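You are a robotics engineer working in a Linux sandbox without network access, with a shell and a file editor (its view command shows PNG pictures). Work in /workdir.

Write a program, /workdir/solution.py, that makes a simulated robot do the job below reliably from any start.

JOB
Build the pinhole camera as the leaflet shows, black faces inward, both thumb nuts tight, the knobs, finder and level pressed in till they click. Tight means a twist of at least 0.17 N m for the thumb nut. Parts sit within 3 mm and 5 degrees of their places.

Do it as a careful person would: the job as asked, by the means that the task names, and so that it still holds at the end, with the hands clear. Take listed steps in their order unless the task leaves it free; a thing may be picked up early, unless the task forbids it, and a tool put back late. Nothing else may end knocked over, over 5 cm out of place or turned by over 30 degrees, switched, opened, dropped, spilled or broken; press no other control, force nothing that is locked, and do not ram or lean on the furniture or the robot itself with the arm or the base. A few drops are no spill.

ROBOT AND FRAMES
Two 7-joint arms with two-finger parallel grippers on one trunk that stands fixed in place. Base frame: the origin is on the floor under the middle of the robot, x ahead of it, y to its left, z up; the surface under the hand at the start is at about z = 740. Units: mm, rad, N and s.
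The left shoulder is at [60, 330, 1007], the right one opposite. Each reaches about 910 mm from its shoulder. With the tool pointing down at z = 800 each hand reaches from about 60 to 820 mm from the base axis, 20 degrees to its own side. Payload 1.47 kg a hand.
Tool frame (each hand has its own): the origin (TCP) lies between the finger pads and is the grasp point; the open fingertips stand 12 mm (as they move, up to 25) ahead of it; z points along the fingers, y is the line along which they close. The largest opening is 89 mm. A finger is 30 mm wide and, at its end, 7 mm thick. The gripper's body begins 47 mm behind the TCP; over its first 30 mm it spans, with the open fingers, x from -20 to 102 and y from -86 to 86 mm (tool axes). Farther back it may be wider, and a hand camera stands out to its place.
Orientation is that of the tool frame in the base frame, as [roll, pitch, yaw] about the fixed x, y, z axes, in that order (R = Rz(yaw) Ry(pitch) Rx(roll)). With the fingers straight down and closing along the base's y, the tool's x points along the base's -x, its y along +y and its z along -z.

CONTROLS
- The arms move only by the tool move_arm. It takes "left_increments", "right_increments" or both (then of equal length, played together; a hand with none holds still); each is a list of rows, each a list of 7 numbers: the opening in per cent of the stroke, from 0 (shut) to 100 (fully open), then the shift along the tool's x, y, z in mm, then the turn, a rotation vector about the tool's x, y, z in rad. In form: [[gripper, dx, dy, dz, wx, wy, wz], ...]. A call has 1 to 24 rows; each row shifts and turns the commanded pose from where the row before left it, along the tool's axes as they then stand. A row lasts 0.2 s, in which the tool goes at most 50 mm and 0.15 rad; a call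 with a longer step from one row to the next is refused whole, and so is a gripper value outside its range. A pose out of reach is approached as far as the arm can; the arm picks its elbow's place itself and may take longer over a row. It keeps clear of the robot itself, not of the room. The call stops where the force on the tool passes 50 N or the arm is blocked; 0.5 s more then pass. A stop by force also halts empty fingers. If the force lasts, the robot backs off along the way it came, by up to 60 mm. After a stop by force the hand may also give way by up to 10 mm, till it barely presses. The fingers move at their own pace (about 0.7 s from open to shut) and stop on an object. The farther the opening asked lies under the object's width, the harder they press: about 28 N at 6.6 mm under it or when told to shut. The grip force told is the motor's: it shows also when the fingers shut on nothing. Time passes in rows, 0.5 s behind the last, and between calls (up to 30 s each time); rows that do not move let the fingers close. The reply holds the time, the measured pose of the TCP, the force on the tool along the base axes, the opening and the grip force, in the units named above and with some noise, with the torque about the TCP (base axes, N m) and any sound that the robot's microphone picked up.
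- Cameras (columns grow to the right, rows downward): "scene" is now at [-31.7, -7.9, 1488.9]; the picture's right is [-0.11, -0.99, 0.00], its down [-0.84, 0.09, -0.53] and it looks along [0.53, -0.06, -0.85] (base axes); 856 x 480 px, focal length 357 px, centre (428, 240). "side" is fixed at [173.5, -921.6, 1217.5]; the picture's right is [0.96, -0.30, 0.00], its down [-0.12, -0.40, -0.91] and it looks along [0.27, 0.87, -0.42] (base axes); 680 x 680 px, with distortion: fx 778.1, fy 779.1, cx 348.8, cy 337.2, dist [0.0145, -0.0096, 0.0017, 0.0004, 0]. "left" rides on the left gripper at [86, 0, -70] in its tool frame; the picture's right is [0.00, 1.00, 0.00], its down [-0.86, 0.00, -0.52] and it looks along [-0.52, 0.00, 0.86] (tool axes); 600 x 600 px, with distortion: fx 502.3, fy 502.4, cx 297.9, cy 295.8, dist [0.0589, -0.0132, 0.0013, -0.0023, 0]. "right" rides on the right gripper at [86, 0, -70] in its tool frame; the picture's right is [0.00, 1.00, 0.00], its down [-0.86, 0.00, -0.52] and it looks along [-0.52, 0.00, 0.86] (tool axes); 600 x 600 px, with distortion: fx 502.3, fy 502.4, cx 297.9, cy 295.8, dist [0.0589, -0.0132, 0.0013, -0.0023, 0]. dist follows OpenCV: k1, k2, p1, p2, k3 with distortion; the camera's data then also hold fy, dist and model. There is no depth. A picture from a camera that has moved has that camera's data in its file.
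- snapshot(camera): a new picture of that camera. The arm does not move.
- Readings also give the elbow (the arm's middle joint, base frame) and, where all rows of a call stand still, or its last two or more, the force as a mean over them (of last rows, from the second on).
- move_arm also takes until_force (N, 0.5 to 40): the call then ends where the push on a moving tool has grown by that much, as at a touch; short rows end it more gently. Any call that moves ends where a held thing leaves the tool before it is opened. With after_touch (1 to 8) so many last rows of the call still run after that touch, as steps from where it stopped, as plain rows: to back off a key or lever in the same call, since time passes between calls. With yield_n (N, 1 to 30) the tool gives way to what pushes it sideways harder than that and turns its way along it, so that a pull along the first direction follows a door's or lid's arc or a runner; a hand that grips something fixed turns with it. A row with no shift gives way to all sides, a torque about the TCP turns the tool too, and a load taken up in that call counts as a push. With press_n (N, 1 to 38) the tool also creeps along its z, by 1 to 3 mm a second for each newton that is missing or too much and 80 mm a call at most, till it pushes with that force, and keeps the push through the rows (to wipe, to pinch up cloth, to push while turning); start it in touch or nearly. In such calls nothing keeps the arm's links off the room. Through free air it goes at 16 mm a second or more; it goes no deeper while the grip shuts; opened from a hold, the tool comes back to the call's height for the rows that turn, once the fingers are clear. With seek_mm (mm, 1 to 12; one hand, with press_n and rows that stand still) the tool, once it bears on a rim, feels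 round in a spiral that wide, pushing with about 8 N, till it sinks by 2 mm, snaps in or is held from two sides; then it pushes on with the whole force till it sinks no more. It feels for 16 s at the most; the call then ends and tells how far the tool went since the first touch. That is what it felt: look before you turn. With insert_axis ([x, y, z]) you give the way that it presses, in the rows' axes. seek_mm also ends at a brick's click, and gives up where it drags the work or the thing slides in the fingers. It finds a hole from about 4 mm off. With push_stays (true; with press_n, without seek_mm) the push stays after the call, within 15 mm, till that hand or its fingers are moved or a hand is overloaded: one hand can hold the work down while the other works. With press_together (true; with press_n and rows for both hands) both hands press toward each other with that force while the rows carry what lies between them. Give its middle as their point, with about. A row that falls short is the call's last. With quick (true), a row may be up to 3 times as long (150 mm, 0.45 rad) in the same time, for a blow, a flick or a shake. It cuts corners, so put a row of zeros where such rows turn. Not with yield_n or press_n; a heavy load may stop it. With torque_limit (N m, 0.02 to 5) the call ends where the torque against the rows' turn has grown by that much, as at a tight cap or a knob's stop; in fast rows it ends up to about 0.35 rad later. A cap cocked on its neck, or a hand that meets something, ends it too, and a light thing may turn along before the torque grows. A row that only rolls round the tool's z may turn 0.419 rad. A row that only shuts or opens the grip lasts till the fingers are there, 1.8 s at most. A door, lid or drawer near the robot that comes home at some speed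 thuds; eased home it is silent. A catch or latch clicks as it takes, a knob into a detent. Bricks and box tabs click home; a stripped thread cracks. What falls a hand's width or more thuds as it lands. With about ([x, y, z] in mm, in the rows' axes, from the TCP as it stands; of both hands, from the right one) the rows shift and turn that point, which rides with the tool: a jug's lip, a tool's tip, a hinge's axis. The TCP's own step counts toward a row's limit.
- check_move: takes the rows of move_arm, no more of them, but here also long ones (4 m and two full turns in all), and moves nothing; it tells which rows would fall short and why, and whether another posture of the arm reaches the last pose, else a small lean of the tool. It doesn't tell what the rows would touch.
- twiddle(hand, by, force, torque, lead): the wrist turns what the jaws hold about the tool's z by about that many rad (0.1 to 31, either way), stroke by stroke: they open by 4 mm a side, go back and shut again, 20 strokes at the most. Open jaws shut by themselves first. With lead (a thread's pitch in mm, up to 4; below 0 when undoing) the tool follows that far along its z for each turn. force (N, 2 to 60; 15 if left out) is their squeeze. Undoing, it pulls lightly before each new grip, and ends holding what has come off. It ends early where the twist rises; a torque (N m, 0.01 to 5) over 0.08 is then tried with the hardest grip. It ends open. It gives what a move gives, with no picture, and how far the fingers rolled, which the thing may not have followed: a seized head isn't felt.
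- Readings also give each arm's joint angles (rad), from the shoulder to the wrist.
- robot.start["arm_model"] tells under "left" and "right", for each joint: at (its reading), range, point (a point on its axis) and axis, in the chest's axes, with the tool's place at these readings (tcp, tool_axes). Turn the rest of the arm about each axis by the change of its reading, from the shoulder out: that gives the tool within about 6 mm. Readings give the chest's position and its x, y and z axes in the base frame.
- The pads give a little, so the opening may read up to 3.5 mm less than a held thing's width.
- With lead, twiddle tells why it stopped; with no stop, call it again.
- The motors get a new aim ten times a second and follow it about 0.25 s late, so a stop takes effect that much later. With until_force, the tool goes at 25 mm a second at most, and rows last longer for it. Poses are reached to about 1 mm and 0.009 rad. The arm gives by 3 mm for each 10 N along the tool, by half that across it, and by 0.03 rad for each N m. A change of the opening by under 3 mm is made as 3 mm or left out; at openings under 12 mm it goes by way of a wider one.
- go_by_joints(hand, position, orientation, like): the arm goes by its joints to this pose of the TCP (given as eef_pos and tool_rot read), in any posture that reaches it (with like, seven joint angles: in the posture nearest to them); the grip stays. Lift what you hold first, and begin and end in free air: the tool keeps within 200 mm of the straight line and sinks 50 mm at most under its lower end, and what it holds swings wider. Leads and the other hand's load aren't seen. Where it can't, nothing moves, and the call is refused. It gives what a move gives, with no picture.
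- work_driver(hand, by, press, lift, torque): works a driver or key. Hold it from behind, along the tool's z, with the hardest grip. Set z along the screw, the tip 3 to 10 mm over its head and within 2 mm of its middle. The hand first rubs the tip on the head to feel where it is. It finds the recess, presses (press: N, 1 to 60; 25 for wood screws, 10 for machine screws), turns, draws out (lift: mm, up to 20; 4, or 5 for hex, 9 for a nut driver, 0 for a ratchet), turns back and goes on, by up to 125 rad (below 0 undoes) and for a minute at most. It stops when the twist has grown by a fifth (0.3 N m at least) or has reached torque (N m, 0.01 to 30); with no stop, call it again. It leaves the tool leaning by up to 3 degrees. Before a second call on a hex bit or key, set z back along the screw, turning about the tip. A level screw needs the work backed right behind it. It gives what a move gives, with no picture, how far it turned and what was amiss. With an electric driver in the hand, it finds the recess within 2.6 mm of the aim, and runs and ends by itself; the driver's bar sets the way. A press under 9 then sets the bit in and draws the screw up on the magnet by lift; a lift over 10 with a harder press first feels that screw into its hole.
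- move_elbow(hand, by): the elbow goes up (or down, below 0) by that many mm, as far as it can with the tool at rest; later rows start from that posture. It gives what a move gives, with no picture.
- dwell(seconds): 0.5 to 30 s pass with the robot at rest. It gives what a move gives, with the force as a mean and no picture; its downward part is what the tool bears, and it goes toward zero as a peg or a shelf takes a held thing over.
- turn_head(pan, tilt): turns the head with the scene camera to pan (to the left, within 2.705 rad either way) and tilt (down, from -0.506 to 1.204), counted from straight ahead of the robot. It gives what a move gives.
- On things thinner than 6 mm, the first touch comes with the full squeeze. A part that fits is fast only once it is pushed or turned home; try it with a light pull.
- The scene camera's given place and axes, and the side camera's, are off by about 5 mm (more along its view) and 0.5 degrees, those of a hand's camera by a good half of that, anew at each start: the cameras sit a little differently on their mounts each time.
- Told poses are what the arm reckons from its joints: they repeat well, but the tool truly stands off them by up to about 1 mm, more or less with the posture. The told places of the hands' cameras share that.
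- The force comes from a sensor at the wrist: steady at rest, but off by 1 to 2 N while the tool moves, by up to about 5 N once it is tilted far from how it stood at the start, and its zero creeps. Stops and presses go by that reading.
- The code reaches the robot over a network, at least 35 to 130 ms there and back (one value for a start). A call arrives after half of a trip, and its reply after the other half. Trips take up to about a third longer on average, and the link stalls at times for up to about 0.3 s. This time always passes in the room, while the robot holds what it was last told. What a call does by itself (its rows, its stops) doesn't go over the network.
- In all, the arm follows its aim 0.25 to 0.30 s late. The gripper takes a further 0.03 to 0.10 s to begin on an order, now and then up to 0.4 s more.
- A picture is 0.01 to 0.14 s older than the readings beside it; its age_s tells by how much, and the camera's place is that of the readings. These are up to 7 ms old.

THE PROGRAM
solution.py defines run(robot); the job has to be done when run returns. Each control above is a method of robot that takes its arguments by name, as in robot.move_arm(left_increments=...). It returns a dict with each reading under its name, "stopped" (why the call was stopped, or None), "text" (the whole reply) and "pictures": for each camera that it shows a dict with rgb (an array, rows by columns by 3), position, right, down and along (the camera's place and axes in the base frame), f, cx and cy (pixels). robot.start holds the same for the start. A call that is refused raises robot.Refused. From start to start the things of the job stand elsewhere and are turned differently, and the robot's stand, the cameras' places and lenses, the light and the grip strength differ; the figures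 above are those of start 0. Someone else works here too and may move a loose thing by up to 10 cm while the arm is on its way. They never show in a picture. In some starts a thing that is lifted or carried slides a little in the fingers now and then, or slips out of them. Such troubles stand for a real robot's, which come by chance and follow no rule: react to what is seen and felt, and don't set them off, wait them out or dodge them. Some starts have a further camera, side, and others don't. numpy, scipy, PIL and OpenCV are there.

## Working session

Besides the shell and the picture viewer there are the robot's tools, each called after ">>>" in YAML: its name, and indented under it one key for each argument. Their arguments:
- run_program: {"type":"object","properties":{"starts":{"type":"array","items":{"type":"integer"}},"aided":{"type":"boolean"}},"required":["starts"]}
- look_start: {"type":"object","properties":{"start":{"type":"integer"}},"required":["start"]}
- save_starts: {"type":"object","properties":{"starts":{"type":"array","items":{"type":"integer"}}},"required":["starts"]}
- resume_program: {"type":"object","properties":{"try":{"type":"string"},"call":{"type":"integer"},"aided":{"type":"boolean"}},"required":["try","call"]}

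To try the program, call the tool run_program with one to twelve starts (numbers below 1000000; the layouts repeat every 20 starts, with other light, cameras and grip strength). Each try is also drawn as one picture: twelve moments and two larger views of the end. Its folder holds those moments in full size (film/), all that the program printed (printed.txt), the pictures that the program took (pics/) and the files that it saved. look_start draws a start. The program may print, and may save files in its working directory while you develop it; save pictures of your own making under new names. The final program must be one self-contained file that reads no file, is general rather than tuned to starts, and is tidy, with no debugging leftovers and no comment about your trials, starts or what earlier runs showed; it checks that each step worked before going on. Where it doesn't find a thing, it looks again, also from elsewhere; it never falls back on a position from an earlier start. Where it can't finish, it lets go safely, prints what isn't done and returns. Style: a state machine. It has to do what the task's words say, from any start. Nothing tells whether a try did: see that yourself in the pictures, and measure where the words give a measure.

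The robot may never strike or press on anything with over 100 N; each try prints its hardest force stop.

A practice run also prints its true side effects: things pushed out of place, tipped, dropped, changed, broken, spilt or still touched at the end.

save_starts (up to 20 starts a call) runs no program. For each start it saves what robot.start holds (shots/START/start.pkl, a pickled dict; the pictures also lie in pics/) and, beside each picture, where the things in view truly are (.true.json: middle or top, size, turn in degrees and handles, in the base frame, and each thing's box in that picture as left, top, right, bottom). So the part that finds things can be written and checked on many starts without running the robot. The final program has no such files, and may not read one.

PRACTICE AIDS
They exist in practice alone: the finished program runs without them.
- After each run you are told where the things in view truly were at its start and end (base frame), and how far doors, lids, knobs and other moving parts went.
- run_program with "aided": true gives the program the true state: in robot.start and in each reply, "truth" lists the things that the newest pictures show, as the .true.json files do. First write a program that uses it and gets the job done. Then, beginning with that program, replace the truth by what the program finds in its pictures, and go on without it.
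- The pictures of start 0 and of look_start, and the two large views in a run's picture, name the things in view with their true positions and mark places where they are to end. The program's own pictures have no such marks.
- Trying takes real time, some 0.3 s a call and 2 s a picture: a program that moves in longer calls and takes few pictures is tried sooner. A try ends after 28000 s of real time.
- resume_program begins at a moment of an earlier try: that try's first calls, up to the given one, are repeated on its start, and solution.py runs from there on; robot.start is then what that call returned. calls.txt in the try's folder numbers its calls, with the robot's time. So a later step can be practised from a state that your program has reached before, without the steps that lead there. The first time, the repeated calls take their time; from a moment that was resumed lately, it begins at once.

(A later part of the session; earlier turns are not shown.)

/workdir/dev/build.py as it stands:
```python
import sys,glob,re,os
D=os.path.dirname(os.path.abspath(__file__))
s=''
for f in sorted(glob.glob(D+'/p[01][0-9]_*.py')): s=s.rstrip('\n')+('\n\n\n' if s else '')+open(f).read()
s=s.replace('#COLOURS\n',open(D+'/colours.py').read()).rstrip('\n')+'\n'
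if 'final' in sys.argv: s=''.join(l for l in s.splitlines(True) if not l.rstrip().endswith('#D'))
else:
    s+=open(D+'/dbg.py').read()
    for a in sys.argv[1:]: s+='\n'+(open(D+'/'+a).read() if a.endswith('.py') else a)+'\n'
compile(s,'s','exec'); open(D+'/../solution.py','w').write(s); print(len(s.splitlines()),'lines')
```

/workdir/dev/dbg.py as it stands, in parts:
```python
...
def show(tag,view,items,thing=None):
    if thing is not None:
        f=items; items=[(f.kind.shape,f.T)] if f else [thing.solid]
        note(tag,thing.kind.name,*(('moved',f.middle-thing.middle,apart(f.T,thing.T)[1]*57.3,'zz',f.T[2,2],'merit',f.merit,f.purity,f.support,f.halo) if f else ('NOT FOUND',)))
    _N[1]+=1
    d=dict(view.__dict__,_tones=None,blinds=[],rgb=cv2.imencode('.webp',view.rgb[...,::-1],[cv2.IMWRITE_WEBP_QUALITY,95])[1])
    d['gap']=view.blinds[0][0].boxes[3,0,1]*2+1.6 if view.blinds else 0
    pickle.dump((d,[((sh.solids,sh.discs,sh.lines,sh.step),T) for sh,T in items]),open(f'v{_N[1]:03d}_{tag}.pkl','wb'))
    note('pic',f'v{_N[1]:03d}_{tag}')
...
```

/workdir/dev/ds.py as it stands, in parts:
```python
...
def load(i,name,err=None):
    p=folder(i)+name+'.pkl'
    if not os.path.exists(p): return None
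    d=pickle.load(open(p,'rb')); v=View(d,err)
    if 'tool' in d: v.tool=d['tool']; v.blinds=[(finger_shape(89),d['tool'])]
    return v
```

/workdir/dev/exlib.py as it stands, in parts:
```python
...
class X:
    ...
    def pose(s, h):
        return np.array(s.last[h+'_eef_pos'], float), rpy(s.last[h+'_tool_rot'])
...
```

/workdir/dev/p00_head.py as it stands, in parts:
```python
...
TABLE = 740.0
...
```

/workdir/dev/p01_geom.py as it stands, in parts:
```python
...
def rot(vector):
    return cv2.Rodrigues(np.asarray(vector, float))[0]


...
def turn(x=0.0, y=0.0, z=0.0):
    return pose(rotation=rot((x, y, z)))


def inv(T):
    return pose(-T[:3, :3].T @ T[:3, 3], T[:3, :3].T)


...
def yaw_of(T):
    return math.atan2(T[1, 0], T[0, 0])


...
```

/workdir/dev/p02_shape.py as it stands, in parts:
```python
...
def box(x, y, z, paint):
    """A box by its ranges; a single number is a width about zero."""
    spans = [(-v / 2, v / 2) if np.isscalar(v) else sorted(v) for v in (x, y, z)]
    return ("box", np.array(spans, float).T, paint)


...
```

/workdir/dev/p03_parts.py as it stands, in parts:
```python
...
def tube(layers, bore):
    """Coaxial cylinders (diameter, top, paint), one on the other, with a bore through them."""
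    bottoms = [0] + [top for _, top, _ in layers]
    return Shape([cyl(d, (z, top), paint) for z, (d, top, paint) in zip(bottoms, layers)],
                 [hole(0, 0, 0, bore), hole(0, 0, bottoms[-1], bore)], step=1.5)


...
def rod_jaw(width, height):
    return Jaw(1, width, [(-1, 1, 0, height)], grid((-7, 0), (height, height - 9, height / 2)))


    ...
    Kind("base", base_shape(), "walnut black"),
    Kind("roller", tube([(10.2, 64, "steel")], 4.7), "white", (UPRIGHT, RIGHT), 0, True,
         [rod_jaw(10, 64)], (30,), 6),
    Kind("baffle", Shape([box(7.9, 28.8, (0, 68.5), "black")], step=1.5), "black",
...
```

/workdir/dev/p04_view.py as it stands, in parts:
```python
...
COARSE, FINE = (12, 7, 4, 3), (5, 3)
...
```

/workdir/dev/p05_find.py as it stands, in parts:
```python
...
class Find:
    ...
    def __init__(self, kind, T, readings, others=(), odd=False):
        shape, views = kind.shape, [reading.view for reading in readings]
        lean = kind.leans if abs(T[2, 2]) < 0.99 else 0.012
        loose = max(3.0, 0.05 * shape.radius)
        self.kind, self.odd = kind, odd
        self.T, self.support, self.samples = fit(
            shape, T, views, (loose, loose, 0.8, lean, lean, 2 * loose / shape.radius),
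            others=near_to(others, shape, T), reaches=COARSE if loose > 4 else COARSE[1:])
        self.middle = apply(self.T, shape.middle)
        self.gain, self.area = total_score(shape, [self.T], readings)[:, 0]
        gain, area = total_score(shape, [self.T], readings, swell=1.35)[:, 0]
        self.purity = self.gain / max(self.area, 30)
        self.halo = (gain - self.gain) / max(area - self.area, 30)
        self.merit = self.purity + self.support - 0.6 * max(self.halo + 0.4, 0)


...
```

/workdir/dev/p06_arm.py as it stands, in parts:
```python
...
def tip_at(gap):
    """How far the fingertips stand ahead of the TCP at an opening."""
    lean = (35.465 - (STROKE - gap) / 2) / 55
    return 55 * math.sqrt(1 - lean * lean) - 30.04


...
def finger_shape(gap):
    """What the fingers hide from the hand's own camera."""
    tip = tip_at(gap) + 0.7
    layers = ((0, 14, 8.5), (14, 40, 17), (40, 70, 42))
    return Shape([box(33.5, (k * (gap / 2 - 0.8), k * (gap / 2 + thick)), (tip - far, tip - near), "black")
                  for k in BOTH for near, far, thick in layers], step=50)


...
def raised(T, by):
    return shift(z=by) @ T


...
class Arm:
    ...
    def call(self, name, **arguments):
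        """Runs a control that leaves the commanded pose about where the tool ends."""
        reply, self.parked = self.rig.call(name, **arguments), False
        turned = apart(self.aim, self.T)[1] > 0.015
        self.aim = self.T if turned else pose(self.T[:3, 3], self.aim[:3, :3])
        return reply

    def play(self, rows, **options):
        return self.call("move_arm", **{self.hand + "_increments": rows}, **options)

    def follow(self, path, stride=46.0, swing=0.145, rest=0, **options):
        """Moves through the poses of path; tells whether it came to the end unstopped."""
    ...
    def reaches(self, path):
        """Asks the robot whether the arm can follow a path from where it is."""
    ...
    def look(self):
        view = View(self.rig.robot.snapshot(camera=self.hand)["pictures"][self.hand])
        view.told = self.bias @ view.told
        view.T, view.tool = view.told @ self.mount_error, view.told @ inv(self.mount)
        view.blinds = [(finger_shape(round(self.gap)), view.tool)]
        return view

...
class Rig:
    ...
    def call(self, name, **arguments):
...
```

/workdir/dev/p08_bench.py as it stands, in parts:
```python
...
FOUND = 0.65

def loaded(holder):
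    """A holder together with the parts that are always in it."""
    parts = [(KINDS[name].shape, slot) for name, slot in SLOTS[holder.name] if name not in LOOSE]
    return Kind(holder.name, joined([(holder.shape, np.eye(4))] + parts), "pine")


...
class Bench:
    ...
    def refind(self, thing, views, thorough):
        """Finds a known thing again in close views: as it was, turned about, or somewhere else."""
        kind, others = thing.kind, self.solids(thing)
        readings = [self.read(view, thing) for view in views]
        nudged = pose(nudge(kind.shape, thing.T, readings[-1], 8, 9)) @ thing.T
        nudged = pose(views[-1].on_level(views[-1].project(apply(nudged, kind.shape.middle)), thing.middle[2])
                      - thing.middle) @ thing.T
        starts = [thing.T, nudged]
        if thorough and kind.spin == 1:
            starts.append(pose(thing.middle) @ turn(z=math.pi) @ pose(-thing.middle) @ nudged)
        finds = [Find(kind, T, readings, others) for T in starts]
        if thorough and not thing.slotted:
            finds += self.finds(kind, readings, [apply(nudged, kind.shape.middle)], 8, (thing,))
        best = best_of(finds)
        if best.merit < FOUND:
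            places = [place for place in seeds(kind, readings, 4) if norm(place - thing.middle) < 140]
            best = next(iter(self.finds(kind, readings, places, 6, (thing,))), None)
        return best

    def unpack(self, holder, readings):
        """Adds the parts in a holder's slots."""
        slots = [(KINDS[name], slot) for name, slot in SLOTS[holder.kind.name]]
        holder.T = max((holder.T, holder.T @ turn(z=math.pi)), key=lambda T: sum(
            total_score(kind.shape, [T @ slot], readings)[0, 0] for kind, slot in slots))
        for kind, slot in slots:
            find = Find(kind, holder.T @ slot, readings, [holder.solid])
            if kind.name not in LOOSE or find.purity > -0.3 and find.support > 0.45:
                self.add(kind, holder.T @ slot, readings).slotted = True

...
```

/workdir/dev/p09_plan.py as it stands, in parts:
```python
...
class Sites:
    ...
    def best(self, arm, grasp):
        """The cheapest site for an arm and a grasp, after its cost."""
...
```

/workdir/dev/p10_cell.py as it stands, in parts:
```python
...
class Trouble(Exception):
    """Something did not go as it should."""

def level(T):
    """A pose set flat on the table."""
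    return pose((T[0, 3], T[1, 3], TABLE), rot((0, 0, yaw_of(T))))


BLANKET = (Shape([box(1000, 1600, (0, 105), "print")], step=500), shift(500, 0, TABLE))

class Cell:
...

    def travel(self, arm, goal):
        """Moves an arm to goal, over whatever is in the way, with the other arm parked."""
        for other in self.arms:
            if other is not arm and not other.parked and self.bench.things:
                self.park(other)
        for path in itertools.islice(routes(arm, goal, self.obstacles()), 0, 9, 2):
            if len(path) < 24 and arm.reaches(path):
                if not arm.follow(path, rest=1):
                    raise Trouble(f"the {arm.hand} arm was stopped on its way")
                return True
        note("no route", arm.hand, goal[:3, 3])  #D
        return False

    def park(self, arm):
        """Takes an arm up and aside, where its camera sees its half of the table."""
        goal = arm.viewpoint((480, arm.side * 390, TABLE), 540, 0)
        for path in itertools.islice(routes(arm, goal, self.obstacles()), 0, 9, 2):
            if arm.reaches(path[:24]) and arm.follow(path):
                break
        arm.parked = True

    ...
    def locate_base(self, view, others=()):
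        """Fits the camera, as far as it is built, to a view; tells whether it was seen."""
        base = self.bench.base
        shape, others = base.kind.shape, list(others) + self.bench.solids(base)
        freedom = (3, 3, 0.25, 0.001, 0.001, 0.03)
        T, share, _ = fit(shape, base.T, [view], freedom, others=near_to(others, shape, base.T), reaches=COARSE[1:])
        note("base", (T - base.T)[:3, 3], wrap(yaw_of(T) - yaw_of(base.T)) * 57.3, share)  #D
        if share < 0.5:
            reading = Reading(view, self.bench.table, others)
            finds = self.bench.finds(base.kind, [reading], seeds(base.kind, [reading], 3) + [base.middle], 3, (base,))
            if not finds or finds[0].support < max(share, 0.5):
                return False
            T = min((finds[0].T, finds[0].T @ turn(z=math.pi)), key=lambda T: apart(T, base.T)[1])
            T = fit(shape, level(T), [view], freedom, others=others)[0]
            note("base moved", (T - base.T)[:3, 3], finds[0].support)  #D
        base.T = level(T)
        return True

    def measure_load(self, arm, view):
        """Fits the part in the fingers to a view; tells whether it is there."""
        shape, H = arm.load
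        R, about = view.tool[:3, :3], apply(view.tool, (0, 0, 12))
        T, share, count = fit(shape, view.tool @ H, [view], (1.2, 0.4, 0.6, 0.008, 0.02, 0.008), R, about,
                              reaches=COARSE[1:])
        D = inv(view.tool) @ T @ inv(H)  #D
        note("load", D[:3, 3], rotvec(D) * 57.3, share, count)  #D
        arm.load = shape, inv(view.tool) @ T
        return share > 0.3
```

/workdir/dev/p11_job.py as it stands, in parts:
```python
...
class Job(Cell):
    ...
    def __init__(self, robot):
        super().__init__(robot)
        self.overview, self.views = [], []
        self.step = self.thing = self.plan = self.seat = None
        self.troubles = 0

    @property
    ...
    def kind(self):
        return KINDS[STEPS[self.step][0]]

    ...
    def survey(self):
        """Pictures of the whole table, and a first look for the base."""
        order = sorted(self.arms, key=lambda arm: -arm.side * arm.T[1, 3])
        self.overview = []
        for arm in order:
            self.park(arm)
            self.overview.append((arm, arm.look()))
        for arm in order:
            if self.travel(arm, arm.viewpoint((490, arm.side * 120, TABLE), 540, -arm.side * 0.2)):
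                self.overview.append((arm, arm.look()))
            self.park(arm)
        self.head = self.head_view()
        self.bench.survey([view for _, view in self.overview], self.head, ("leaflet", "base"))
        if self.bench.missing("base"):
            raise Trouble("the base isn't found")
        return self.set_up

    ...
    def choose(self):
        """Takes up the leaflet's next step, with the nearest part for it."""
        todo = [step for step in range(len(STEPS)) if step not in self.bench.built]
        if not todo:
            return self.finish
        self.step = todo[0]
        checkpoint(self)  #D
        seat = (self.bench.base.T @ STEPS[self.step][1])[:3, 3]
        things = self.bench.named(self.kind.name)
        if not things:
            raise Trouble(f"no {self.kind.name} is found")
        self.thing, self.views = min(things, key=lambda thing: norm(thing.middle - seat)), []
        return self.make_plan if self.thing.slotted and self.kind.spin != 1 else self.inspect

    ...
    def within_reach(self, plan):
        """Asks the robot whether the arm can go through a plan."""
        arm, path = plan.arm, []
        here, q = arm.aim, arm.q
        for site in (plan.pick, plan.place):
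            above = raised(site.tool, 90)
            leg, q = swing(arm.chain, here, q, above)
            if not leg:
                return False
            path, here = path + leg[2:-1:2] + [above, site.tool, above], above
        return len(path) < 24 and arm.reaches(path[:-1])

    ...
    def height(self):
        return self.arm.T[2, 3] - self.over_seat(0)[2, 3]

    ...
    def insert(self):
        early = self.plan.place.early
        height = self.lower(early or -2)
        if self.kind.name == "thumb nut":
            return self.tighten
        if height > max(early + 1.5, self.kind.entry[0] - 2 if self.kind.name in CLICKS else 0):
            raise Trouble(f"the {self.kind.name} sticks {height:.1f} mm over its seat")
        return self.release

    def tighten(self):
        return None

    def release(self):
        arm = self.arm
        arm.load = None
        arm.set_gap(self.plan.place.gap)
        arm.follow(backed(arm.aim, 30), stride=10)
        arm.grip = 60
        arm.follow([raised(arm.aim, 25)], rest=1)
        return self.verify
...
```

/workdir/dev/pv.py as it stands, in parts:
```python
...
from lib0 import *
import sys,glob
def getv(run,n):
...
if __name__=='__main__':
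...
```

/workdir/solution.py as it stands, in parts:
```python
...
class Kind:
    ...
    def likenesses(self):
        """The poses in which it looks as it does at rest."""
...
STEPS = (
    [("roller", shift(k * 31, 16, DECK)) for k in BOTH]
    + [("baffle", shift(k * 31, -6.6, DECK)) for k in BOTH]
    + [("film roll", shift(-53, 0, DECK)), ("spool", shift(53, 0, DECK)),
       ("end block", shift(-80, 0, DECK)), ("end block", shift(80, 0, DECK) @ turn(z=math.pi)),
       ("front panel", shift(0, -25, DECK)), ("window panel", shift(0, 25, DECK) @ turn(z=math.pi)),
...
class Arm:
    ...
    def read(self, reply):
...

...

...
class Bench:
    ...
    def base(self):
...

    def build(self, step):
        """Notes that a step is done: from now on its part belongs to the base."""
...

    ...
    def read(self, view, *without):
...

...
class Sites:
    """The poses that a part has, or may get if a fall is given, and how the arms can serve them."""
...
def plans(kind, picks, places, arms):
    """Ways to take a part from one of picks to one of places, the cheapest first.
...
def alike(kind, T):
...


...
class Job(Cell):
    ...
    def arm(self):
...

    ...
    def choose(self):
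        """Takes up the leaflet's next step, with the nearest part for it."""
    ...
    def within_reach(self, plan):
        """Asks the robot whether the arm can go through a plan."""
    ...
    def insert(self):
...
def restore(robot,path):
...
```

View /workdir/v/a.png

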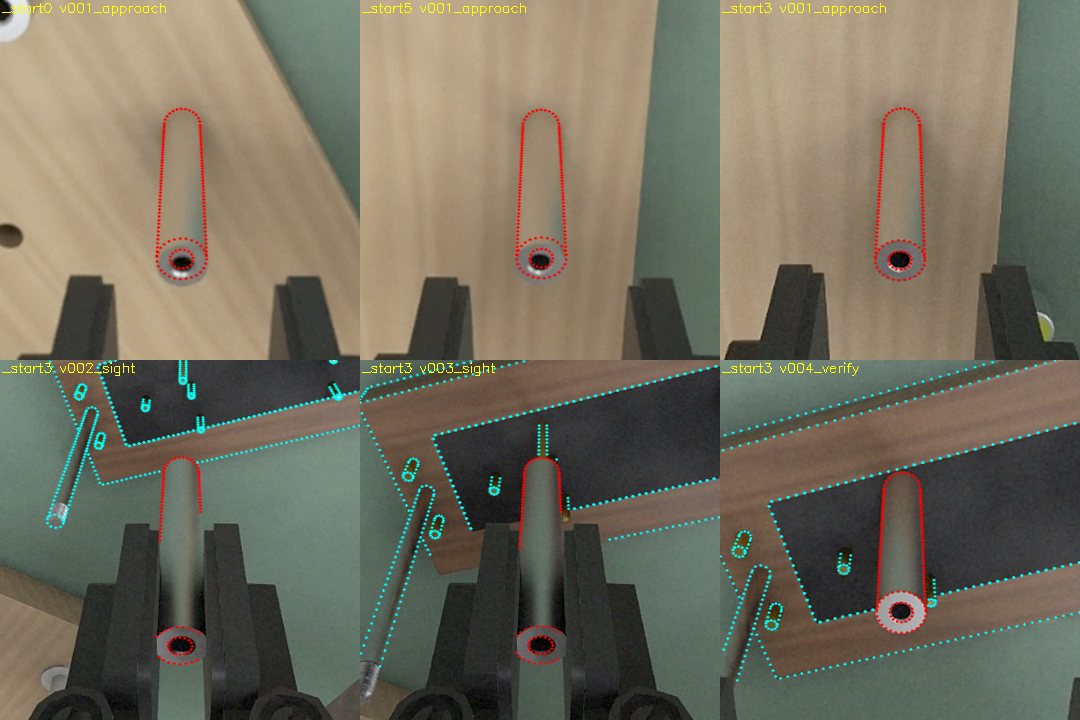

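```bash
cd /workdir/dev; cat > off.py <<'E'
# offline access to a checkpoint:  from off import *; job=ck('013_start3',2)
import os,sys
os.chdir('/tmp'); sys.path.insert(0,'/workdir/dev')
os.system('python /workdir/dev/build.py >/dev/null') if '-b' in sys.argv else None
exec(compile(open('/workdir/solution.py').read(),'/workdir/solution.py','exec'))
np.set_printoptions(precision=2,suppress=True,linewidth=160)
def note(*a): print(*map(_f,a))
class _R:
    start=None; Refused=KeyError
    def check_move(self,**k): return {}
def ck(run,step):
    j=restore(_R(),f'/workdir/runs/{run}/ck{step:02d}.pkl'); j.step=step; return j
def checkpoint(j): pass
E
python - <<'E'
from off import *
j=ck('013_start3',2); j.choose(); k=j.kind; b=j.bench
print(j.thing.T)
solids=b.solids(j.thing); seat=b.base.T@STEPS[2][1]
pk=Sites(alike(k,j.thing.T),solids); pl=Sites([seat@L for L in k.likenesses()],solids,k.fall)
print(len(list(itertools.islice(plans(k,pk,pl,{a:0 for a in j.arms}),12))))
for p in itertools.islice(plans(k,pk,pl,{a:0 for a in j.arms}),3): print(p.cost,p.arm.hand,j.within_reach(p))
print([(sh.hi[0],T[:3,3]) for sh,T in b.clutter])
print(j.arms[0].q, j.arms[0].aim)
E
tail -12 ../runs/013_start3/calls.txt | cut -c1-200
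```

```text
[[  1.     0.    -0.   480.1 ]
 [ -0.     1.     0.   305.15]
 [  0.    -0.     1.   745.04]
 [  0.     0.     0.     1.  ]]
12
2.020339178382882 left True
2.020339178382882 left True
2.0247836228273264 left True
[(np.float64(38.02350616455078), array([ 910.28, -459.24,  740.  ])), (np.float64(60.0), array([902., 432., 740.]))]
[-0.61 -0.72  0.25  2.23  0.4   1.11 -0.47] [[   0.86    0.      0.52  443.06]
 [   0.     -1.      0.    391.46]
 [   0.52   -0.     -0.86 1174.92]
 [   0.      0.      0.      1.  ]]
88 126.4 s check_move
89 126.5 s check_move
90 126.7 s check_move
91 126.8 s check_move
92 126.9 s check_move
93 127.0 s check_move
94 127.1 s check_move
95 127.2 s check_move
96 127.4 s check_move
97 127.5 s check_move
98 127.6 s check_move
99 127.8 s check_move
```

```bash
cd /workdir/dev; python - <<'E'
s=open('p10_cell.py').read()
s=s.replace('''    def travel(self, arm, goal):
        """Moves an arm to goal, over whatever is in the way, with the other arm parked."""
        for other in self.arms:
            if other is not arm and not other.parked and self.bench.things:
                self.park(other)
''','''    def make_room(self, arm):
        for other in self.arms:
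            if other is not arm and not other.parked:
                self.park(other)

    def travel(self, arm, goal):
        """Moves an arm to goal, over whatever is in the way, with the other arm parked."""
        self.make_room(arm)
''')
open('p10_cell.py','w').write(s)
s=open('p11_job.py').read()
s=s.replace('''        return len(path) < 24 and arm.reaches(path[:-1])''','''        self.make_room(arm)
        return len(path) < 24 and arm.reaches(path[:-1])''')
s=s.replace('''    def tighten(self):
        return None
''','''    def tighten(self):
        arm = self.arm
        for _ in range(4):
            reply = arm.call("twiddle", hand=arm.hand, by=20.0, force=20, torque=0.22, lead=1.0)
            note("twiddled", self.height(), arm.gap, {k: reply[k] for k in reply if k not in ("text", "pictures")})  #D
            self.locate_base(arm.look(), [])
            if reply["stopped"]:
                break
        return self.release
''')
open('p11_job.py','w').write(s)
s=open('p08_bench.py').read()
s=s.replace("if best.merit < FOUND:\n            places","if best.merit < FOUND and best.support < 0.6:\n            places")
open('p08_bench.py','w').write(s)
s=open('p03_parts.py').read()
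s=s.replace('tube([(10.2, 64, "steel")], 4.7)','tube([(10.5, 64, "steel")], 4.7)').replace("rod_jaw(10, 64)","rod_jaw(10.5, 64)")
open('p03_parts.py','w').write(s)
E
python build.py
```

```text
2013 lines
```

>>> run_program:
  starts: [0,5,3]

```text
start 0: the program ran to its end; ended at 159 s after 109 calls; force stops 0; side effects: pc baffle1 is still touched; picture: runs/014_start0/film.png
truly, at the start (base frame, mm): camera base middle [430.0, -100.0, 790.0], turned -90.0 degrees; end block middle [330.0, -160.0, 775.0], turned 109.0 degrees; light baffle middle [441.0, 315.0, 778.0], turned -13.0 degrees; film roller middle [356.0, -448.0, 790.0], turned -91.0 degrees; end block middle [587.0, -80.0, 775.0], turned 77.0 degrees; light baffle middle [424.0, 237.0, 778.0], turned -13.0 degrees; film roller middle [354.0, -508.0, 790.0], turned -91.0 degrees; film roll middle [256.0, 193.0, 772.0], turned -66.0 degrees; empty spool middle [399.0, 130.0, 794.0], turned -103.0 degrees; front panel middle [509.0, 254.0, 779.0], turned -103.0 degrees; window panel middle [583.0, 237.0, 779.0], turned -103.0 degrees; pinhole plate middle [476.0, 112.0, 778.0], turned -103.0 degrees; sliding shutter middle [549.0, 96.0, 792.0], turned -103.0 degrees; top plate middle [498.0, -416.0, 772.0], turned -91.0 degrees; thumb nut middle [501.0, 12.0, 747.0], turned -26.0 degrees; thumb nut middle [351.0, -80.0, 747.0], turned 151.0 degrees
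truly, at the end (base frame, mm): camera base middle [430.0, -100.0, 790.0], turned -90.0 degrees; end block middle [330.0, -160.0, 775.0], turned 109.0 degrees; light baffle middle [441.0, 316.0, 778.0], turned -13.0 degrees; film roller middle [446.0, -68.0, 786.0], turned -67.0 degrees; end block middle [587.0, -80.0, 775.0], turned 77.0 degrees; light baffle middle [422.0, -68.0, 802.0], turned -90.0 degrees; film roller middle [446.0, -130.0, 786.0], turned -44.0 degrees; film roll middle [256.0, 193.0, 772.0], turned -66.0 degrees; empty spool middle [399.0, 130.0, 794.0], turned -103.0 degrees; front panel middle [509.0, 254.0, 779.0], turned -103.0 degrees; window panel middle [582.0, 237.0, 779.0], turned -103.0 degrees; pinhole plate middle [477.0, 113.0, 778.0], turned -103.0 degrees; sliding shutter middle [549.0, 96.0, 792.0], turned -103.0 degrees; top plate middle [498.0, -416.0, 772.0], turned -91.0 degrees; thumb nut middle [501.0, 12.0, 747.0], turned -26.0 degrees; thumb nut middle [351.0, -80.0, 747.0], turned 151.0 degrees
Trouble: the baffle sticks 15.7 mm over its seat

start 5: the program ran to its end; ended at 25 s after 19 calls; force stops 0; side effects: none; picture: runs/014_start5/film.png
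truly, at the start (base frame, mm): camera base middle [426.0, 107.0, 790.0], turned -100.0 degrees; end block middle [597.0, 249.0, 775.0], turned 34.0 degrees; light baffle middle [292.0, 460.0, 778.0], turned 7.0 degrees; film roller middle [455.0, -175.0, 790.0], turned -89.0 degrees; end block middle [534.0, 119.0, 775.0], turned -97.0 degrees; light baffle middle [301.0, 381.0, 778.0], turned 7.0 degrees; film roller middle [457.0, -235.0, 790.0], turned -89.0 degrees; film roll middle [612.0, 73.0, 772.0], turned 7.0 degrees; empty spool middle [314.0, 272.0, 794.0], turned -83.0 degrees; front panel middle [377.0, 425.0, 779.0], turned -83.0 degrees; window panel middle [451.0, 434.0, 779.0], turned -83.0 degrees; pinhole plate middle [393.0, 281.0, 778.0], turned -83.0 degrees; sliding shutter middle [467.0, 290.0, 792.0], turned -83.0 degrees; top plate middle [597.0, -136.0, 772.0], turned -89.0 degrees; thumb nut middle [297.0, -149.0, 747.0], turned -148.0 degrees; thumb nut middle [319.0, -319.0, 747.0], turned 85.0 degrees
truly, at the end (base frame, mm): camera base middle [426.0, 107.0, 790.0], turned -100.0 degrees; end block middle [597.0, 249.0, 775.0], turned 34.0 degrees; light baffle middle [292.0, 460.0, 778.0], turned 7.0 degrees; film roller middle [455.0, -175.0, 790.0], turned -89.0 degrees; end block middle [534.0, 119.0, 775.0], turned -97.0 degrees; light baffle middle [301.0, 381.0, 778.0], turned 7.0 degrees; film roller middle [457.0, -235.0, 790.0], turned -89.0 degrees; film roll middle [612.0, 73.0, 772.0], turned 7.0 degrees; empty spool middle [314.0, 272.0, 794.0], turned -83.0 degrees; front panel middle [377.0, 425.0, 779.0], turned -83.0 degrees; window panel middle [451.0, 434.0, 779.0], turned -83.0 degrees; pinhole plate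 middle [393.0, 281.0, 778.0], turned -83.0 degrees; sliding shutter middle [467.0, 290.0, 792.0], turned -83.0 degrees; top plate middle [597.0, -136.0, 772.0], turned -89.0 degrees; thumb nut middle [297.0, -149.0, 747.0], turned -148.0 degrees; thumb nut middle [319.0, -319.0, 747.0], turned 85.0 degrees
Trouble: the base isn't found

start 3: the program ran to its end; ended at 153 s after 107 calls; force stops 0; side effects: pc baffle1 is still touched; picture: runs/014_start3/film.png
truly, at the start (base frame, mm): camera base middle [493.0, -31.0, 790.0], turned -133.0 degrees; end block middle [740.0, 126.0, 775.0], turned -1.0 degrees; light baffle middle [480.0, 385.0, 778.0], turned 0.0 degrees; film roller middle [480.0, -310.0, 790.0], turned -90.0 degrees; end block middle [335.0, -179.0, 775.0], turned -2.0 degrees; light baffle middle [480.0, 305.0, 778.0], turned 0.0 degrees; film roller middle [480.0, -370.0, 790.0], turned -90.0 degrees; film roll middle [677.0, 47.0, 772.0], turned 128.0 degrees; empty spool middle [480.0, 195.0, 794.0], turned -90.0 degrees; front panel middle [622.0, 471.0, 775.0], turned 19.0 degrees; window panel middle [635.0, 340.0, 779.0], turned -90.0 degrees; pinhole plate middle [559.0, 195.0, 778.0], turned -90.0 degrees; sliding shutter middle [634.0, 195.0, 792.0], turned -90.0 degrees; top plate middle [622.0, -275.0, 772.0], turned -90.0 degrees; thumb nut middle [597.0, 102.0, 747.0], turned -139.0 degrees; thumb nut middle [404.0, -191.0, 747.0], turned 102.0 degrees
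truly, at the end (base frame, mm): camera base middle [494.0, -31.0, 790.0], turned -133.0 degrees; end block middle [740.0, 126.0, 775.0], turned -1.0 degrees; light baffle middle [480.0, 385.0, 778.0], turned 0.0 degrees; film roller middle [526.0, -19.0, 786.0], turned -56.0 degrees; end block middle [335.0, -179.0, 775.0], turned -2.0 degrees; light baffle middle [511.0, -1.0, 802.0], turned 49.0 degrees; film roller middle [484.0, -64.0, 786.0], turned -61.0 degrees; film roll middle [677.0, 47.0, 772.0], turned 128.0 degrees; empty spool middle [480.0, 195.0, 794.0], turned -90.0 degrees; front panel middle [622.0, 471.0, 775.0], turned 19.0 degrees; window panel middle [635.0, 340.0, 779.0], turned -90.0 degrees; pinhole plate middle [560.0, 195.0, 778.0], turned -90.0 degrees; sliding shutter middle [634.0, 195.0, 792.0], turned -90.0 degrees; top plate middle [622.0, -275.0, 772.0], turned -90.0 degrees; thumb nut middle [597.0, 102.0, 747.0], turned -139.0 degrees; thumb nut middle [404.0, -191.0, 747.0], turned 102.0 degrees
Trouble: the baffle sticks 16.5 mm over its seat
```

```bash
cd /workdir/dev; for i in 0 3; do grep -v '^pic\|^==' ../runs/014_start$i/log.txt | tail -14 | cut -c1-200; done; ls ../runs/014_start0 ../runs/014_start5/pics; python pv.py 014_start0 9 10 11 014_start3 9 10 11
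```

```text
base [-0.1 0.1 0.2] 0.07 0.74
verify [-0.6 0.1 -0.0] [0.0 -0.1 0.0] 0.76 143
CHECKPOINT step 2 baffle call 91
plan baffle right 2.55 tip [0.0 0.0 47.5] tilts 0.10 0.00 gap 24 early 0.00
approach baffle moved [-0.4 2.2 1.5] 1.01 zz 1.00 merit 1.64 0.90 0.74 -1.30
gap 8.10 8 [1.2 0.3 0.3]
load [0.1 0.2 0.7] [-0.3 -0.7 0.1] 0.82 74
base [0.6 0.1 0.1] 0.01 0.77
load [-0.0 0.1 0.0] [0.4 0.1 0.0] 0.49 74
base [-0.4 0.3 0.3] 0.06 0.75
aligned [-0.5 -0.0 17.8] [-0.0 0.1 -0.0]
STOPPED move_arm stopped in row 5 (right hand): the force on the tool changed by as much as was asked; the commanded pose now lies on the row's line, as far along as the tool got
lowered 15.69 [0.3 1.0 0.0]
TROUBLE the baffle sticks 15.7 mm over its seat
base [0.2 0.1 0.2] 0.04 0.79
verify [0.4 -0.2 -0.7] [0.1 0.6 0.0] 0.83 129
CHECKPOINT step 2 baffle call 89
plan baffle left 2.44 tip [0.0 0.0 47.5] tilts 0.07 0.00 gap 24 early 0.00
approach baffle moved [-0.3 -0.9 0.7] 0.45 zz 1.00 merit 1.71 0.93 0.78 -1.53
gap 8.00 8 [0.1 0.1 0.3]
load [-0.4 1.3 -0.3] [-0.2 0.6 1.1] 0.73 106
base [0.1 0.1 0.3] 0.17 0.80
load [0.2 0.4 0.0] [-0.4 0.1 0.5] 0.41 107
base [-0.1 0.6 0.3] -0.04 0.76
aligned [0.3 0.4 18.3] [0.1 0.1 0.0]
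STOPPED move_arm stopped in row 5 (left hand): the force on the tool changed by as much as was asked; the commanded pose now lies on the row's line, as far along as the tool got
lowered 16.54 [0.1 0.0 0.1]
TROUBLE the baffle sticks 16.5 mm over its seat
../runs/014_start0:
calls.txt
ck00.pkl
ck01.pkl
ck02.pkl
film
film.png
log.txt
pics
printed.txt
solution.py
v001_approach.pkl
v002_sight.pkl
v003_sight.pkl
v004_verify.pkl
v005_approach.pkl
v006_sight.pkl
v007_sight.pkl
v008_verify.pkl
v009_approach.pkl
v010_sight.pkl
v011_sight.pkl

../runs/014_start5/pics:
000_left.json
000_left.png
000_right.json
000_right.png
000_scene.json
000_scene.png
000_side.json
000_side.png
005_left.json
005_left.png
010_right.json
010_right.png
013_left.json
013_left.png
019_right.json
019_right.png
022_scene.json
022_scene.png
```

View /workdir/v/a.png

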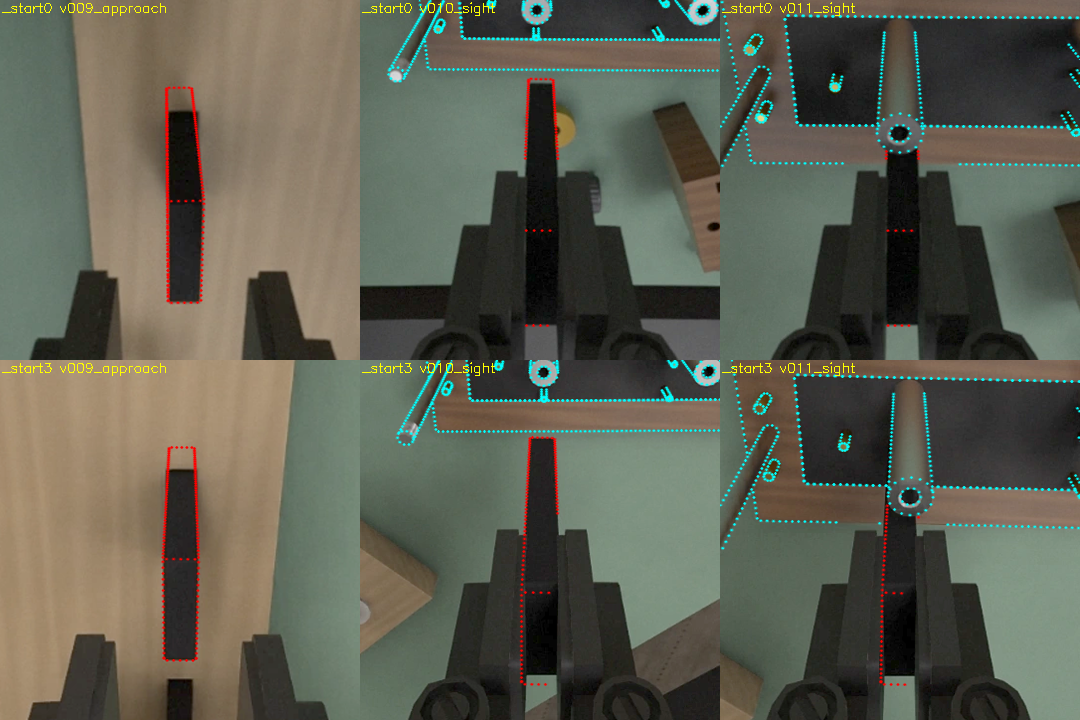

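```bash
cd /workdir/dev; python - <<'E'
s=open('p05_find.py').read()
s=s.replace('''        lean = kind.leans if abs(T[2, 2]) < 0.99 else 0.012
''','''        lean = kind.leans if abs(T[2, 2]) < 0.99 else 0.004
''')
s=s.replace("(loose, loose, 0.8, lean, lean,","(loose, loose, 0.02 + 4 * lean, lean, lean,")
open('p05_find.py','w').write(s)
s=open('p06_arm.py').read()
s=s.replace('''    tip = tip_at(gap) + 0.7
''','''    tip = tip_at(gap) + 1.2
''')
s=s.replace("box(33.5, (k * (gap / 2 - 0.8),","box(35, (k * (gap / 2 - 1.6),")
open('p06_arm.py','w').write(s)
s=open('dbg.py').read()
s=s.replace("boxes[3,0,1]*2+1.6","boxes[3,0,1]*2+3.2")
open('dbg.py','w').write(s)
s=open('p08_bench.py').read()
s=s.replace('''        holder.T = max((holder.T, holder.T @ turn(z=math.pi)), key''','''        holder.T = max((level(holder.T), level(holder.T) @ turn(z=math.pi)), key''')
s=s.replace('''def loaded(holder)''','''def level(T):
    """A pose set flat on the table."""
    return pose((T[0, 3], T[1, 3], TABLE), rot((0, 0, yaw_of(T))))


def loaded(holder)''')
open('p08_bench.py','w').write(s)
s=open('p10_cell.py').read()
s=s.replace('''def level(T):
    """A pose set flat on the table."""
    return pose((T[0, 3], T[1, 3], TABLE), rot((0, 0, yaw_of(T))))


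''','')
s=s.replace("freedom = (3, 3, 0.25, 0.001, 0.001, 0.03)","freedom = (3, 3, 0.02, 0.0002, 0.0002, 0.03)")
s=s.replace('''(1.2, 0.4, 0.6, 0.008, 0.02, 0.008), R, about,
                              reaches=COARSE[1:])''','''(0.8, 0.3, 0.05, 0.002, 0.004, 0.002), R, about,
                              [self.bench.base.solid], FINE)''')
open('p10_cell.py','w').write(s)
s=open('p11_job.py').read()
s=s.replace('self.head, ("leaflet", "base"))','self.head, ("leaflet", "tray", "rack", "base"))')
s=s.replace('''            raise Trouble(f"the {self.kind.name} sticks {height:.1f} mm over its seat")
        return self.release
''','''            return self.unjam
        return self.release

    def unjam(self):
        arm, height = self.arm, self.height()
        self.jams += 1
        if self.jams > 3:
            raise Trouble(f"the {self.kind.name} sticks {height:.1f} mm over its seat")
        mark = min(self.kind.entry, key=lambda mark: abs(mark - height))
        if abs(mark - height) < 3.5:
            arm.load = arm.load[0], inv(arm.T) @ raised(arm.T @ arm.load[1], mark - height)
        if self.jams == 2:
            arm.follow([raised(arm.aim, 4)])
            return self.align
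        before = arm.T @ arm.load[1]  #D
        arm.play([[arm.grip] + [0.0] * 6] * 2, press_n=10, seek_mm=4, insert_axis=(-arm.T[2, :3]).tolist())
        note("sought", self.height(), self.bench.base.T[:3, :3].T @ (arm.T @ arm.load[1] - before)[:3, 3])  #D
        return self.insert
''')
s=s.replace("        self.troubles = 0\n","        self.troubles = self.jams = 0\n")
s=s.replace("        checkpoint(self)  #D\n","        checkpoint(self)  #D\n        self.jams = 0\n")
open('p11_job.py','w').write(s)
E
python build.py; cat > lg.sh <<'E'
#!/bin/bash
# lg.sh rundir [from-step]: compact log
awk -v s="${2:-0}" '/^CHECKPOINT/{on=($3>=s)} on||/TROUBLE|CRASH|Error/' /workdir/runs/$1/log.txt | grep -v '^== ' | sed 's/^STOPPED move_arm stopped in row.*changed by as much.*/stop/; s/^pic v0*\([0-9]*\).*/#\1/; s/^CHECKPOINT/\nCK/' | cut -c1-${3:-230} | tr '\n' '|' | sed 's/||/\n/g'; echo
E
chmod +x lg.sh
```

```text
2030 lines
```

>>> run_program:
  starts: [0,5]

```text
start 0: the program ran to its end; ended at 181 s after 124 calls; force stops 0; side effects: pc baffle0 is still touched; picture: runs/015_start0/film.png
truly, at the start (base frame, mm): camera base middle [430.0, -100.0, 790.0], turned -90.0 degrees; end block middle [330.0, -160.0, 775.0], turned 109.0 degrees; light baffle middle [441.0, 315.0, 778.0], turned -13.0 degrees; film roller middle [356.0, -448.0, 790.0], turned -91.0 degrees; end block middle [587.0, -80.0, 775.0], turned 77.0 degrees; light baffle middle [424.0, 237.0, 778.0], turned -13.0 degrees; film roller middle [354.0, -508.0, 790.0], turned -91.0 degrees; film roll middle [256.0, 193.0, 772.0], turned -66.0 degrees; empty spool middle [399.0, 130.0, 794.0], turned -103.0 degrees; front panel middle [509.0, 254.0, 779.0], turned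 -103.0 degrees; window panel middle [583.0, 237.0, 779.0], turned -103.0 degrees; pinhole plate middle [476.0, 112.0, 778.0], turned -103.0 degrees; sliding shutter middle [549.0, 96.0, 792.0], turned -103.0 degrees; top plate middle [498.0, -416.0, 772.0], turned -91.0 degrees; thumb nut middle [501.0, 12.0, 747.0], turned -26.0 degrees; thumb nut middle [351.0, -80.0, 747.0], turned 151.0 degrees
truly, at the end (base frame, mm): camera base middle [430.0, -100.0, 790.0], turned -90.0 degrees; end block middle [330.0, -160.0, 775.0], turned 109.0 degrees; light baffle middle [425.0, -130.0, 805.0], turned -90.0 degrees; film roller middle [446.0, -69.0, 786.0], turned -61.0 degrees; end block middle [587.0, -80.0, 775.0], turned 77.0 degrees; light baffle middle [424.0, -69.0, 788.0], turned -90.0 degrees; film roller middle [446.0, -131.0, 786.0], turned -47.0 degrees; film roll middle [256.0, 193.0, 772.0], turned -66.0 degrees; empty spool middle [399.0, 130.0, 794.0], turned -103.0 degrees; front panel middle [509.0, 254.0, 779.0], turned -103.0 degrees; window panel middle [582.0, 237.0, 779.0], turned -103.0 degrees; pinhole plate middle [477.0, 112.0, 778.0], turned -103.0 degrees; sliding shutter middle [549.0, 96.0, 792.0], turned -103.0 degrees; top plate middle [498.0, -416.0, 772.0], turned -91.0 degrees; thumb nut middle [501.0, 12.0, 747.0], turned -26.0 degrees; thumb nut middle [351.0, -80.0, 747.0], turned 151.0 degrees
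Trouble: the part isn't in the fingers

start 5: the program ran to its end; ended at 212 s after 149 calls; force stops 0; side effects: pc film is still touched; picture: runs/015_start5/film.png
truly, at the start (base frame, mm): camera base middle [426.0, 107.0, 790.0], turned -100.0 degrees; end block middle [597.0, 249.0, 775.0], turned 34.0 degrees; light baffle middle [292.0, 460.0, 778.0], turned 7.0 degrees; film roller middle [455.0, -175.0, 790.0], turned -89.0 degrees; end block middle [534.0, 119.0, 775.0], turned -97.0 degrees; light baffle middle [301.0, 381.0, 778.0], turned 7.0 degrees; film roller middle [457.0, -235.0, 790.0], turned -89.0 degrees; film roll middle [612.0, 73.0, 772.0], turned 7.0 degrees; empty spool middle [314.0, 272.0, 794.0], turned -83.0 degrees; front panel middle [377.0, 425.0, 779.0], turned -83.0 degrees; window panel middle [451.0, 434.0, 779.0], turned -83.0 degrees; pinhole plate middle [393.0, 281.0, 778.0], turned -83.0 degrees; sliding shutter middle [467.0, 290.0, 792.0], turned -83.0 degrees; top plate middle [597.0, -136.0, 772.0], turned -89.0 degrees; thumb nut middle [297.0, -149.0, 747.0], turned -148.0 degrees; thumb nut middle [319.0, -319.0, 747.0], turned 85.0 degrees
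truly, at the end (base frame, mm): camera base middle [426.0, 105.0, 790.0], turned -100.0 degrees; end block middle [597.0, 249.0, 775.0], turned 34.0 degrees; light baffle middle [416.0, 82.0, 788.0], turned -100.0 degrees; film roller middle [447.0, 134.0, 786.0], turned -48.0 degrees; end block middle [534.0, 119.0, 775.0], turned -97.0 degrees; light baffle middle [402.0, 131.0, 765.0], turned 175.0 degrees; film roller middle [437.0, 72.0, 786.0], turned -57.0 degrees; film roll middle [435.0, 151.0, 802.0], turned -59.0 degrees; empty spool middle [314.0, 272.0, 794.0], turned -83.0 degrees; front panel middle [377.0, 425.0, 779.0], turned -83.0 degrees; window panel middle [451.0, 434.0, 779.0], turned -83.0 degrees; pinhole plate middle [394.0, 281.0, 778.0], turned -83.0 degrees; sliding shutter middle [467.0, 290.0, 792.0], turned -83.0 degrees; top plate middle [596.0, -137.0, 772.0], turned -89.0 degrees; thumb nut middle [297.0, -149.0, 747.0], turned -148.0 degrees; thumb nut middle [319.0, -319.0, 747.0], turned 85.0 degrees
Trouble: the part isn't in the fingers
```

```bash
cd /workdir/dev; ./lg.sh 015_start0 2 300; ./lg.sh 015_start5 0 200; python pv.py 015_start0 14 15 015_start5 10 11 12 16 19 20
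```

```text
|CK step 2 baffle call 88|plan baffle right 2.54 tip [0.0 0.0 47.5] tilts 0.00 0.00 gap 24 early 0.00|approach baffle moved [-0.3 0.3 0.0] 0.21 zz 1.00 merit 1.53 0.88 0.65 -1.46|#9|gap 8.10 8 [0.2 0.7 -0.1]|load [-0.6 0.3 -0.0] [-0.0 -0.1 0.0] 0.86 68|base [0.5 0.0 0.0] 0.03 0.75|#10|load [-0.0 -0.0 -0.0] [0.0 0.0 -0.0] 0.62 9|base [-0.4 0.0 0.0] -0.05 0.72|#11|aligned [0.4 0.1 17.7] [-0.0 0.1 0.2]|lowered 0.21 [-0.8 0.0 3.5]|base [0.3 -0.2 0.0] 0.02 0.76|verify [-0.2 0.7 0.5] [0.2 -0.3 0.3] 0.90 66|#12
CK step 3 baffle call 109|plan baffle left 2.57 tip [0.0 0.0 47.5] tilts 0.00 0.00 gap 24 early 0.00|approach baffle moved [-0.9 -0.1 0.0] 0.19 zz 1.00 merit 1.61 0.92 0.69 -1.52|#13|gap 8.10 8 [0.3 -0.4 0.3]|load [1.3 0.5 -0.0] [0.0 0.1 0.0] 0.88 69|base [-0.0 0.5 0.0] -0.02 0.70|#14|load [0.0 0.1 0.0] [-0.0 -0.0 0.0] 0.28 71|base [-0.1 -0.2 0.0] -0.10 0.66|#15|TROUBLE the part isn't in the fingers|
|CK step 0 roller call 45|plan roller right 1.49 tip [0.0 0.0 43.0] tilts 0.00 0.00 gap 26.50 early 0.00|approach roller moved [-0.1 -0.3 0.0] 6.34 zz 1.00 merit 0.60 -0.06 0.66 -0.40|#1|gap 10.40 10.50 [-0.2 -0.3 -0.2]|load [-0.2 0.5 -0.0] [-0.1 0.2 0.0] 0.65 67|base [-0.0 -0.3 0.0] 0.17 0.79|#2|load [-0.1 0.1 -0.0] [-0.0 0.1 -0.0] 0.81 66|base [-0.0 -0.1 0.0] -0.03 0.76|#3|aligned [-0.0 0.2 34.0] [0.2 0.1 -0.2]|lowered -0.18 [-0.8 -0.9 2.5]|base [0.1 0.2 0.0] 0.04 0.79|verify [0.2 0.0 -0.4] [0.2 0.5 0.0] 0.92 129|#4
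CK step 1 roller call 65|plan roller right 1.48 tip [0.0 0.0 43.0] tilts 0.00 0.00 gap 26.50 early 0.00|approach roller moved [0.3 -0.1 0.0] 2.20 zz 1.00 merit 0.71 0.11 0.68 -0.26|#5|gap 10.40 10.50 [0.1 -0.5 0.0]|load [0.1 0.6 -0.0] [-0.1 0.1 0.0] 0.78 67|base [0.0 -0.2 0.0] -0.01 0.78|#6|load [-0.0 0.0 -0.0] [-0.0 0.0 0.0] 0.80 67|base [0.1 0.1 0.0] -0.01 0.77|#7|aligned [-0.2 -0.2 33.6] [-0.0 0.1 0.0]|lowered 0.11 [-0.6 -0.5 2.4]|base [0.2 0.2 0.0] 0.13 0.79|verify [-0.3 0.1 -0.6] [-0.1 -0.4 -0.0] 0.91 129|#8
CK step 2 baffle call 85|plan baffle left 2.50 tip [0.0 0.0 47.5] tilts 0.00 0.00 gap 24 early 0.00|approach baffle moved [-0.6 0.2 0.0] 0.23 zz 1.00 merit 1.65 0.93 0.72 -0.94|#9|gap 7.90 8 [0.0 0.1 0.0]|load [1.1 1.3 -0.0] [-0.1 0.1 0.0] 0.77 68|base [0.0 0.0 0.0] -0.19 0.73|#10|load [0.0 0.0 -0.0] [-0.1 -0.0 0.0] 0.66 39|base [0.0 0.7 0.0] -0.02 0.75|#11|aligned [0.0 0.4 17.7] [0.2 -0.3 0.1]|stop|lowered 15.50 [-0.1 -0.3 0.9]|STOPPED move_arm stopped in row 2 (left hand): it sank and bears again, or is held from two sides; the commanded pose is now the measured one|TEXT time: 153.7 / left_eef_pos: [426.8, 143.4, 828.1] / left_tool_rot: [-3.134, 0.002, -0.17] / left_ft_force: [0.2, 0.1, 0.2] / left_mean force: [-1.37, 0.17, 7.0] / left_moment: [0.03, 0.01, 0.0] /|sought -0.20 [-3.3 2.0 -14.2]|stop|lowered -0.20 [-0.1 -0.2 -0.1]|base [-0.1 -1.0 0.0] -0.02 0.72|verify [3.2 0.3 -1.8] [-0.8 -1.5 0.4] 0.63 101|#12
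CK step 3 baffle call 108|plan baffle left 1.99 tip [0.0 0.0 47.5] tilts 0.00 0.00 gap 24 early 0.00|approach baffle moved [-0.7 0.3 0.0] 0.19 zz 1.00 merit 1.63 0.94 0.70 -1.30|#13|gap 7.90 8 [0.3 0.1 0.5]|load [-0.5 1.3 -0.0] [-0.1 -0.0 0.0] 0.81 68|base [0.1 0.3 0.0] 0.06 0.70|#14|load [0.1 -0.1 0.0] [0.0 0.0 -0.0] 0.54 36|base [-0.1 0.1 0.0] 0.07 0.62|#15|aligned [-0.4 -0.1 17.9] [-0.1 0.1 0.0]|stop|lowered 16.80 [0.3 -0.3 0.5]|STOPPED move_arm stopped in row 2 (left hand): it sank and bears again, or is held from two sides; the commanded pose is now the measured one|TEXT time: 188.7 / left_eef_pos: [417.5, 79.9, 829.1] / left_tool_rot: [-3.126, 0.002, -0.167] / left_ft_force: [0.1, -0.3, 0.4] / left_mean force: [-1.02, 0.2, 7.12] / left_moment: [0.03, 0.02, 0.01]|sought -0.30 [-2.2 2.3 -14.3]|lowered -0.40 [-1.6 0.8 5.2]|base [-0.2 -1.3 0.0] -0.04 0.66|verify [1.7 0.2 -1.7] [-0.4 0.2 0.6] 0.36 104|#16
CK step 4 film roll call 131|inspect film roll moved [-0.1 0.9 0.0] 7.11 zz 1.00 merit 1.49 0.86 0.63 -1.10|#17|plan film roll left 1.80 tip [-7.0 0.0 44.0] tilts 0.18 0.00 gap 41 early 0.00|approach film roll moved [-0.3 -0.4 0.0] 3.38 zz 1.00 merit 1.56 0.90 0.65 -1.09|#18|gap 24.50 25 [0.2 -0.3 -0.1]|load [0.5 0.9 -0.0] [-0.1 -0.1 0.0] 0.33 347|base [-0.3 0.0 0.0] 0.07 0.65|#19|load [-0.2 -0.1 -0.0] [0.0 0.1 -0.0] 0.18 167|base [0.5 0.7 0.0] -0.26 0.47|#20|TROUBLE the part isn't in the fingers|
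```

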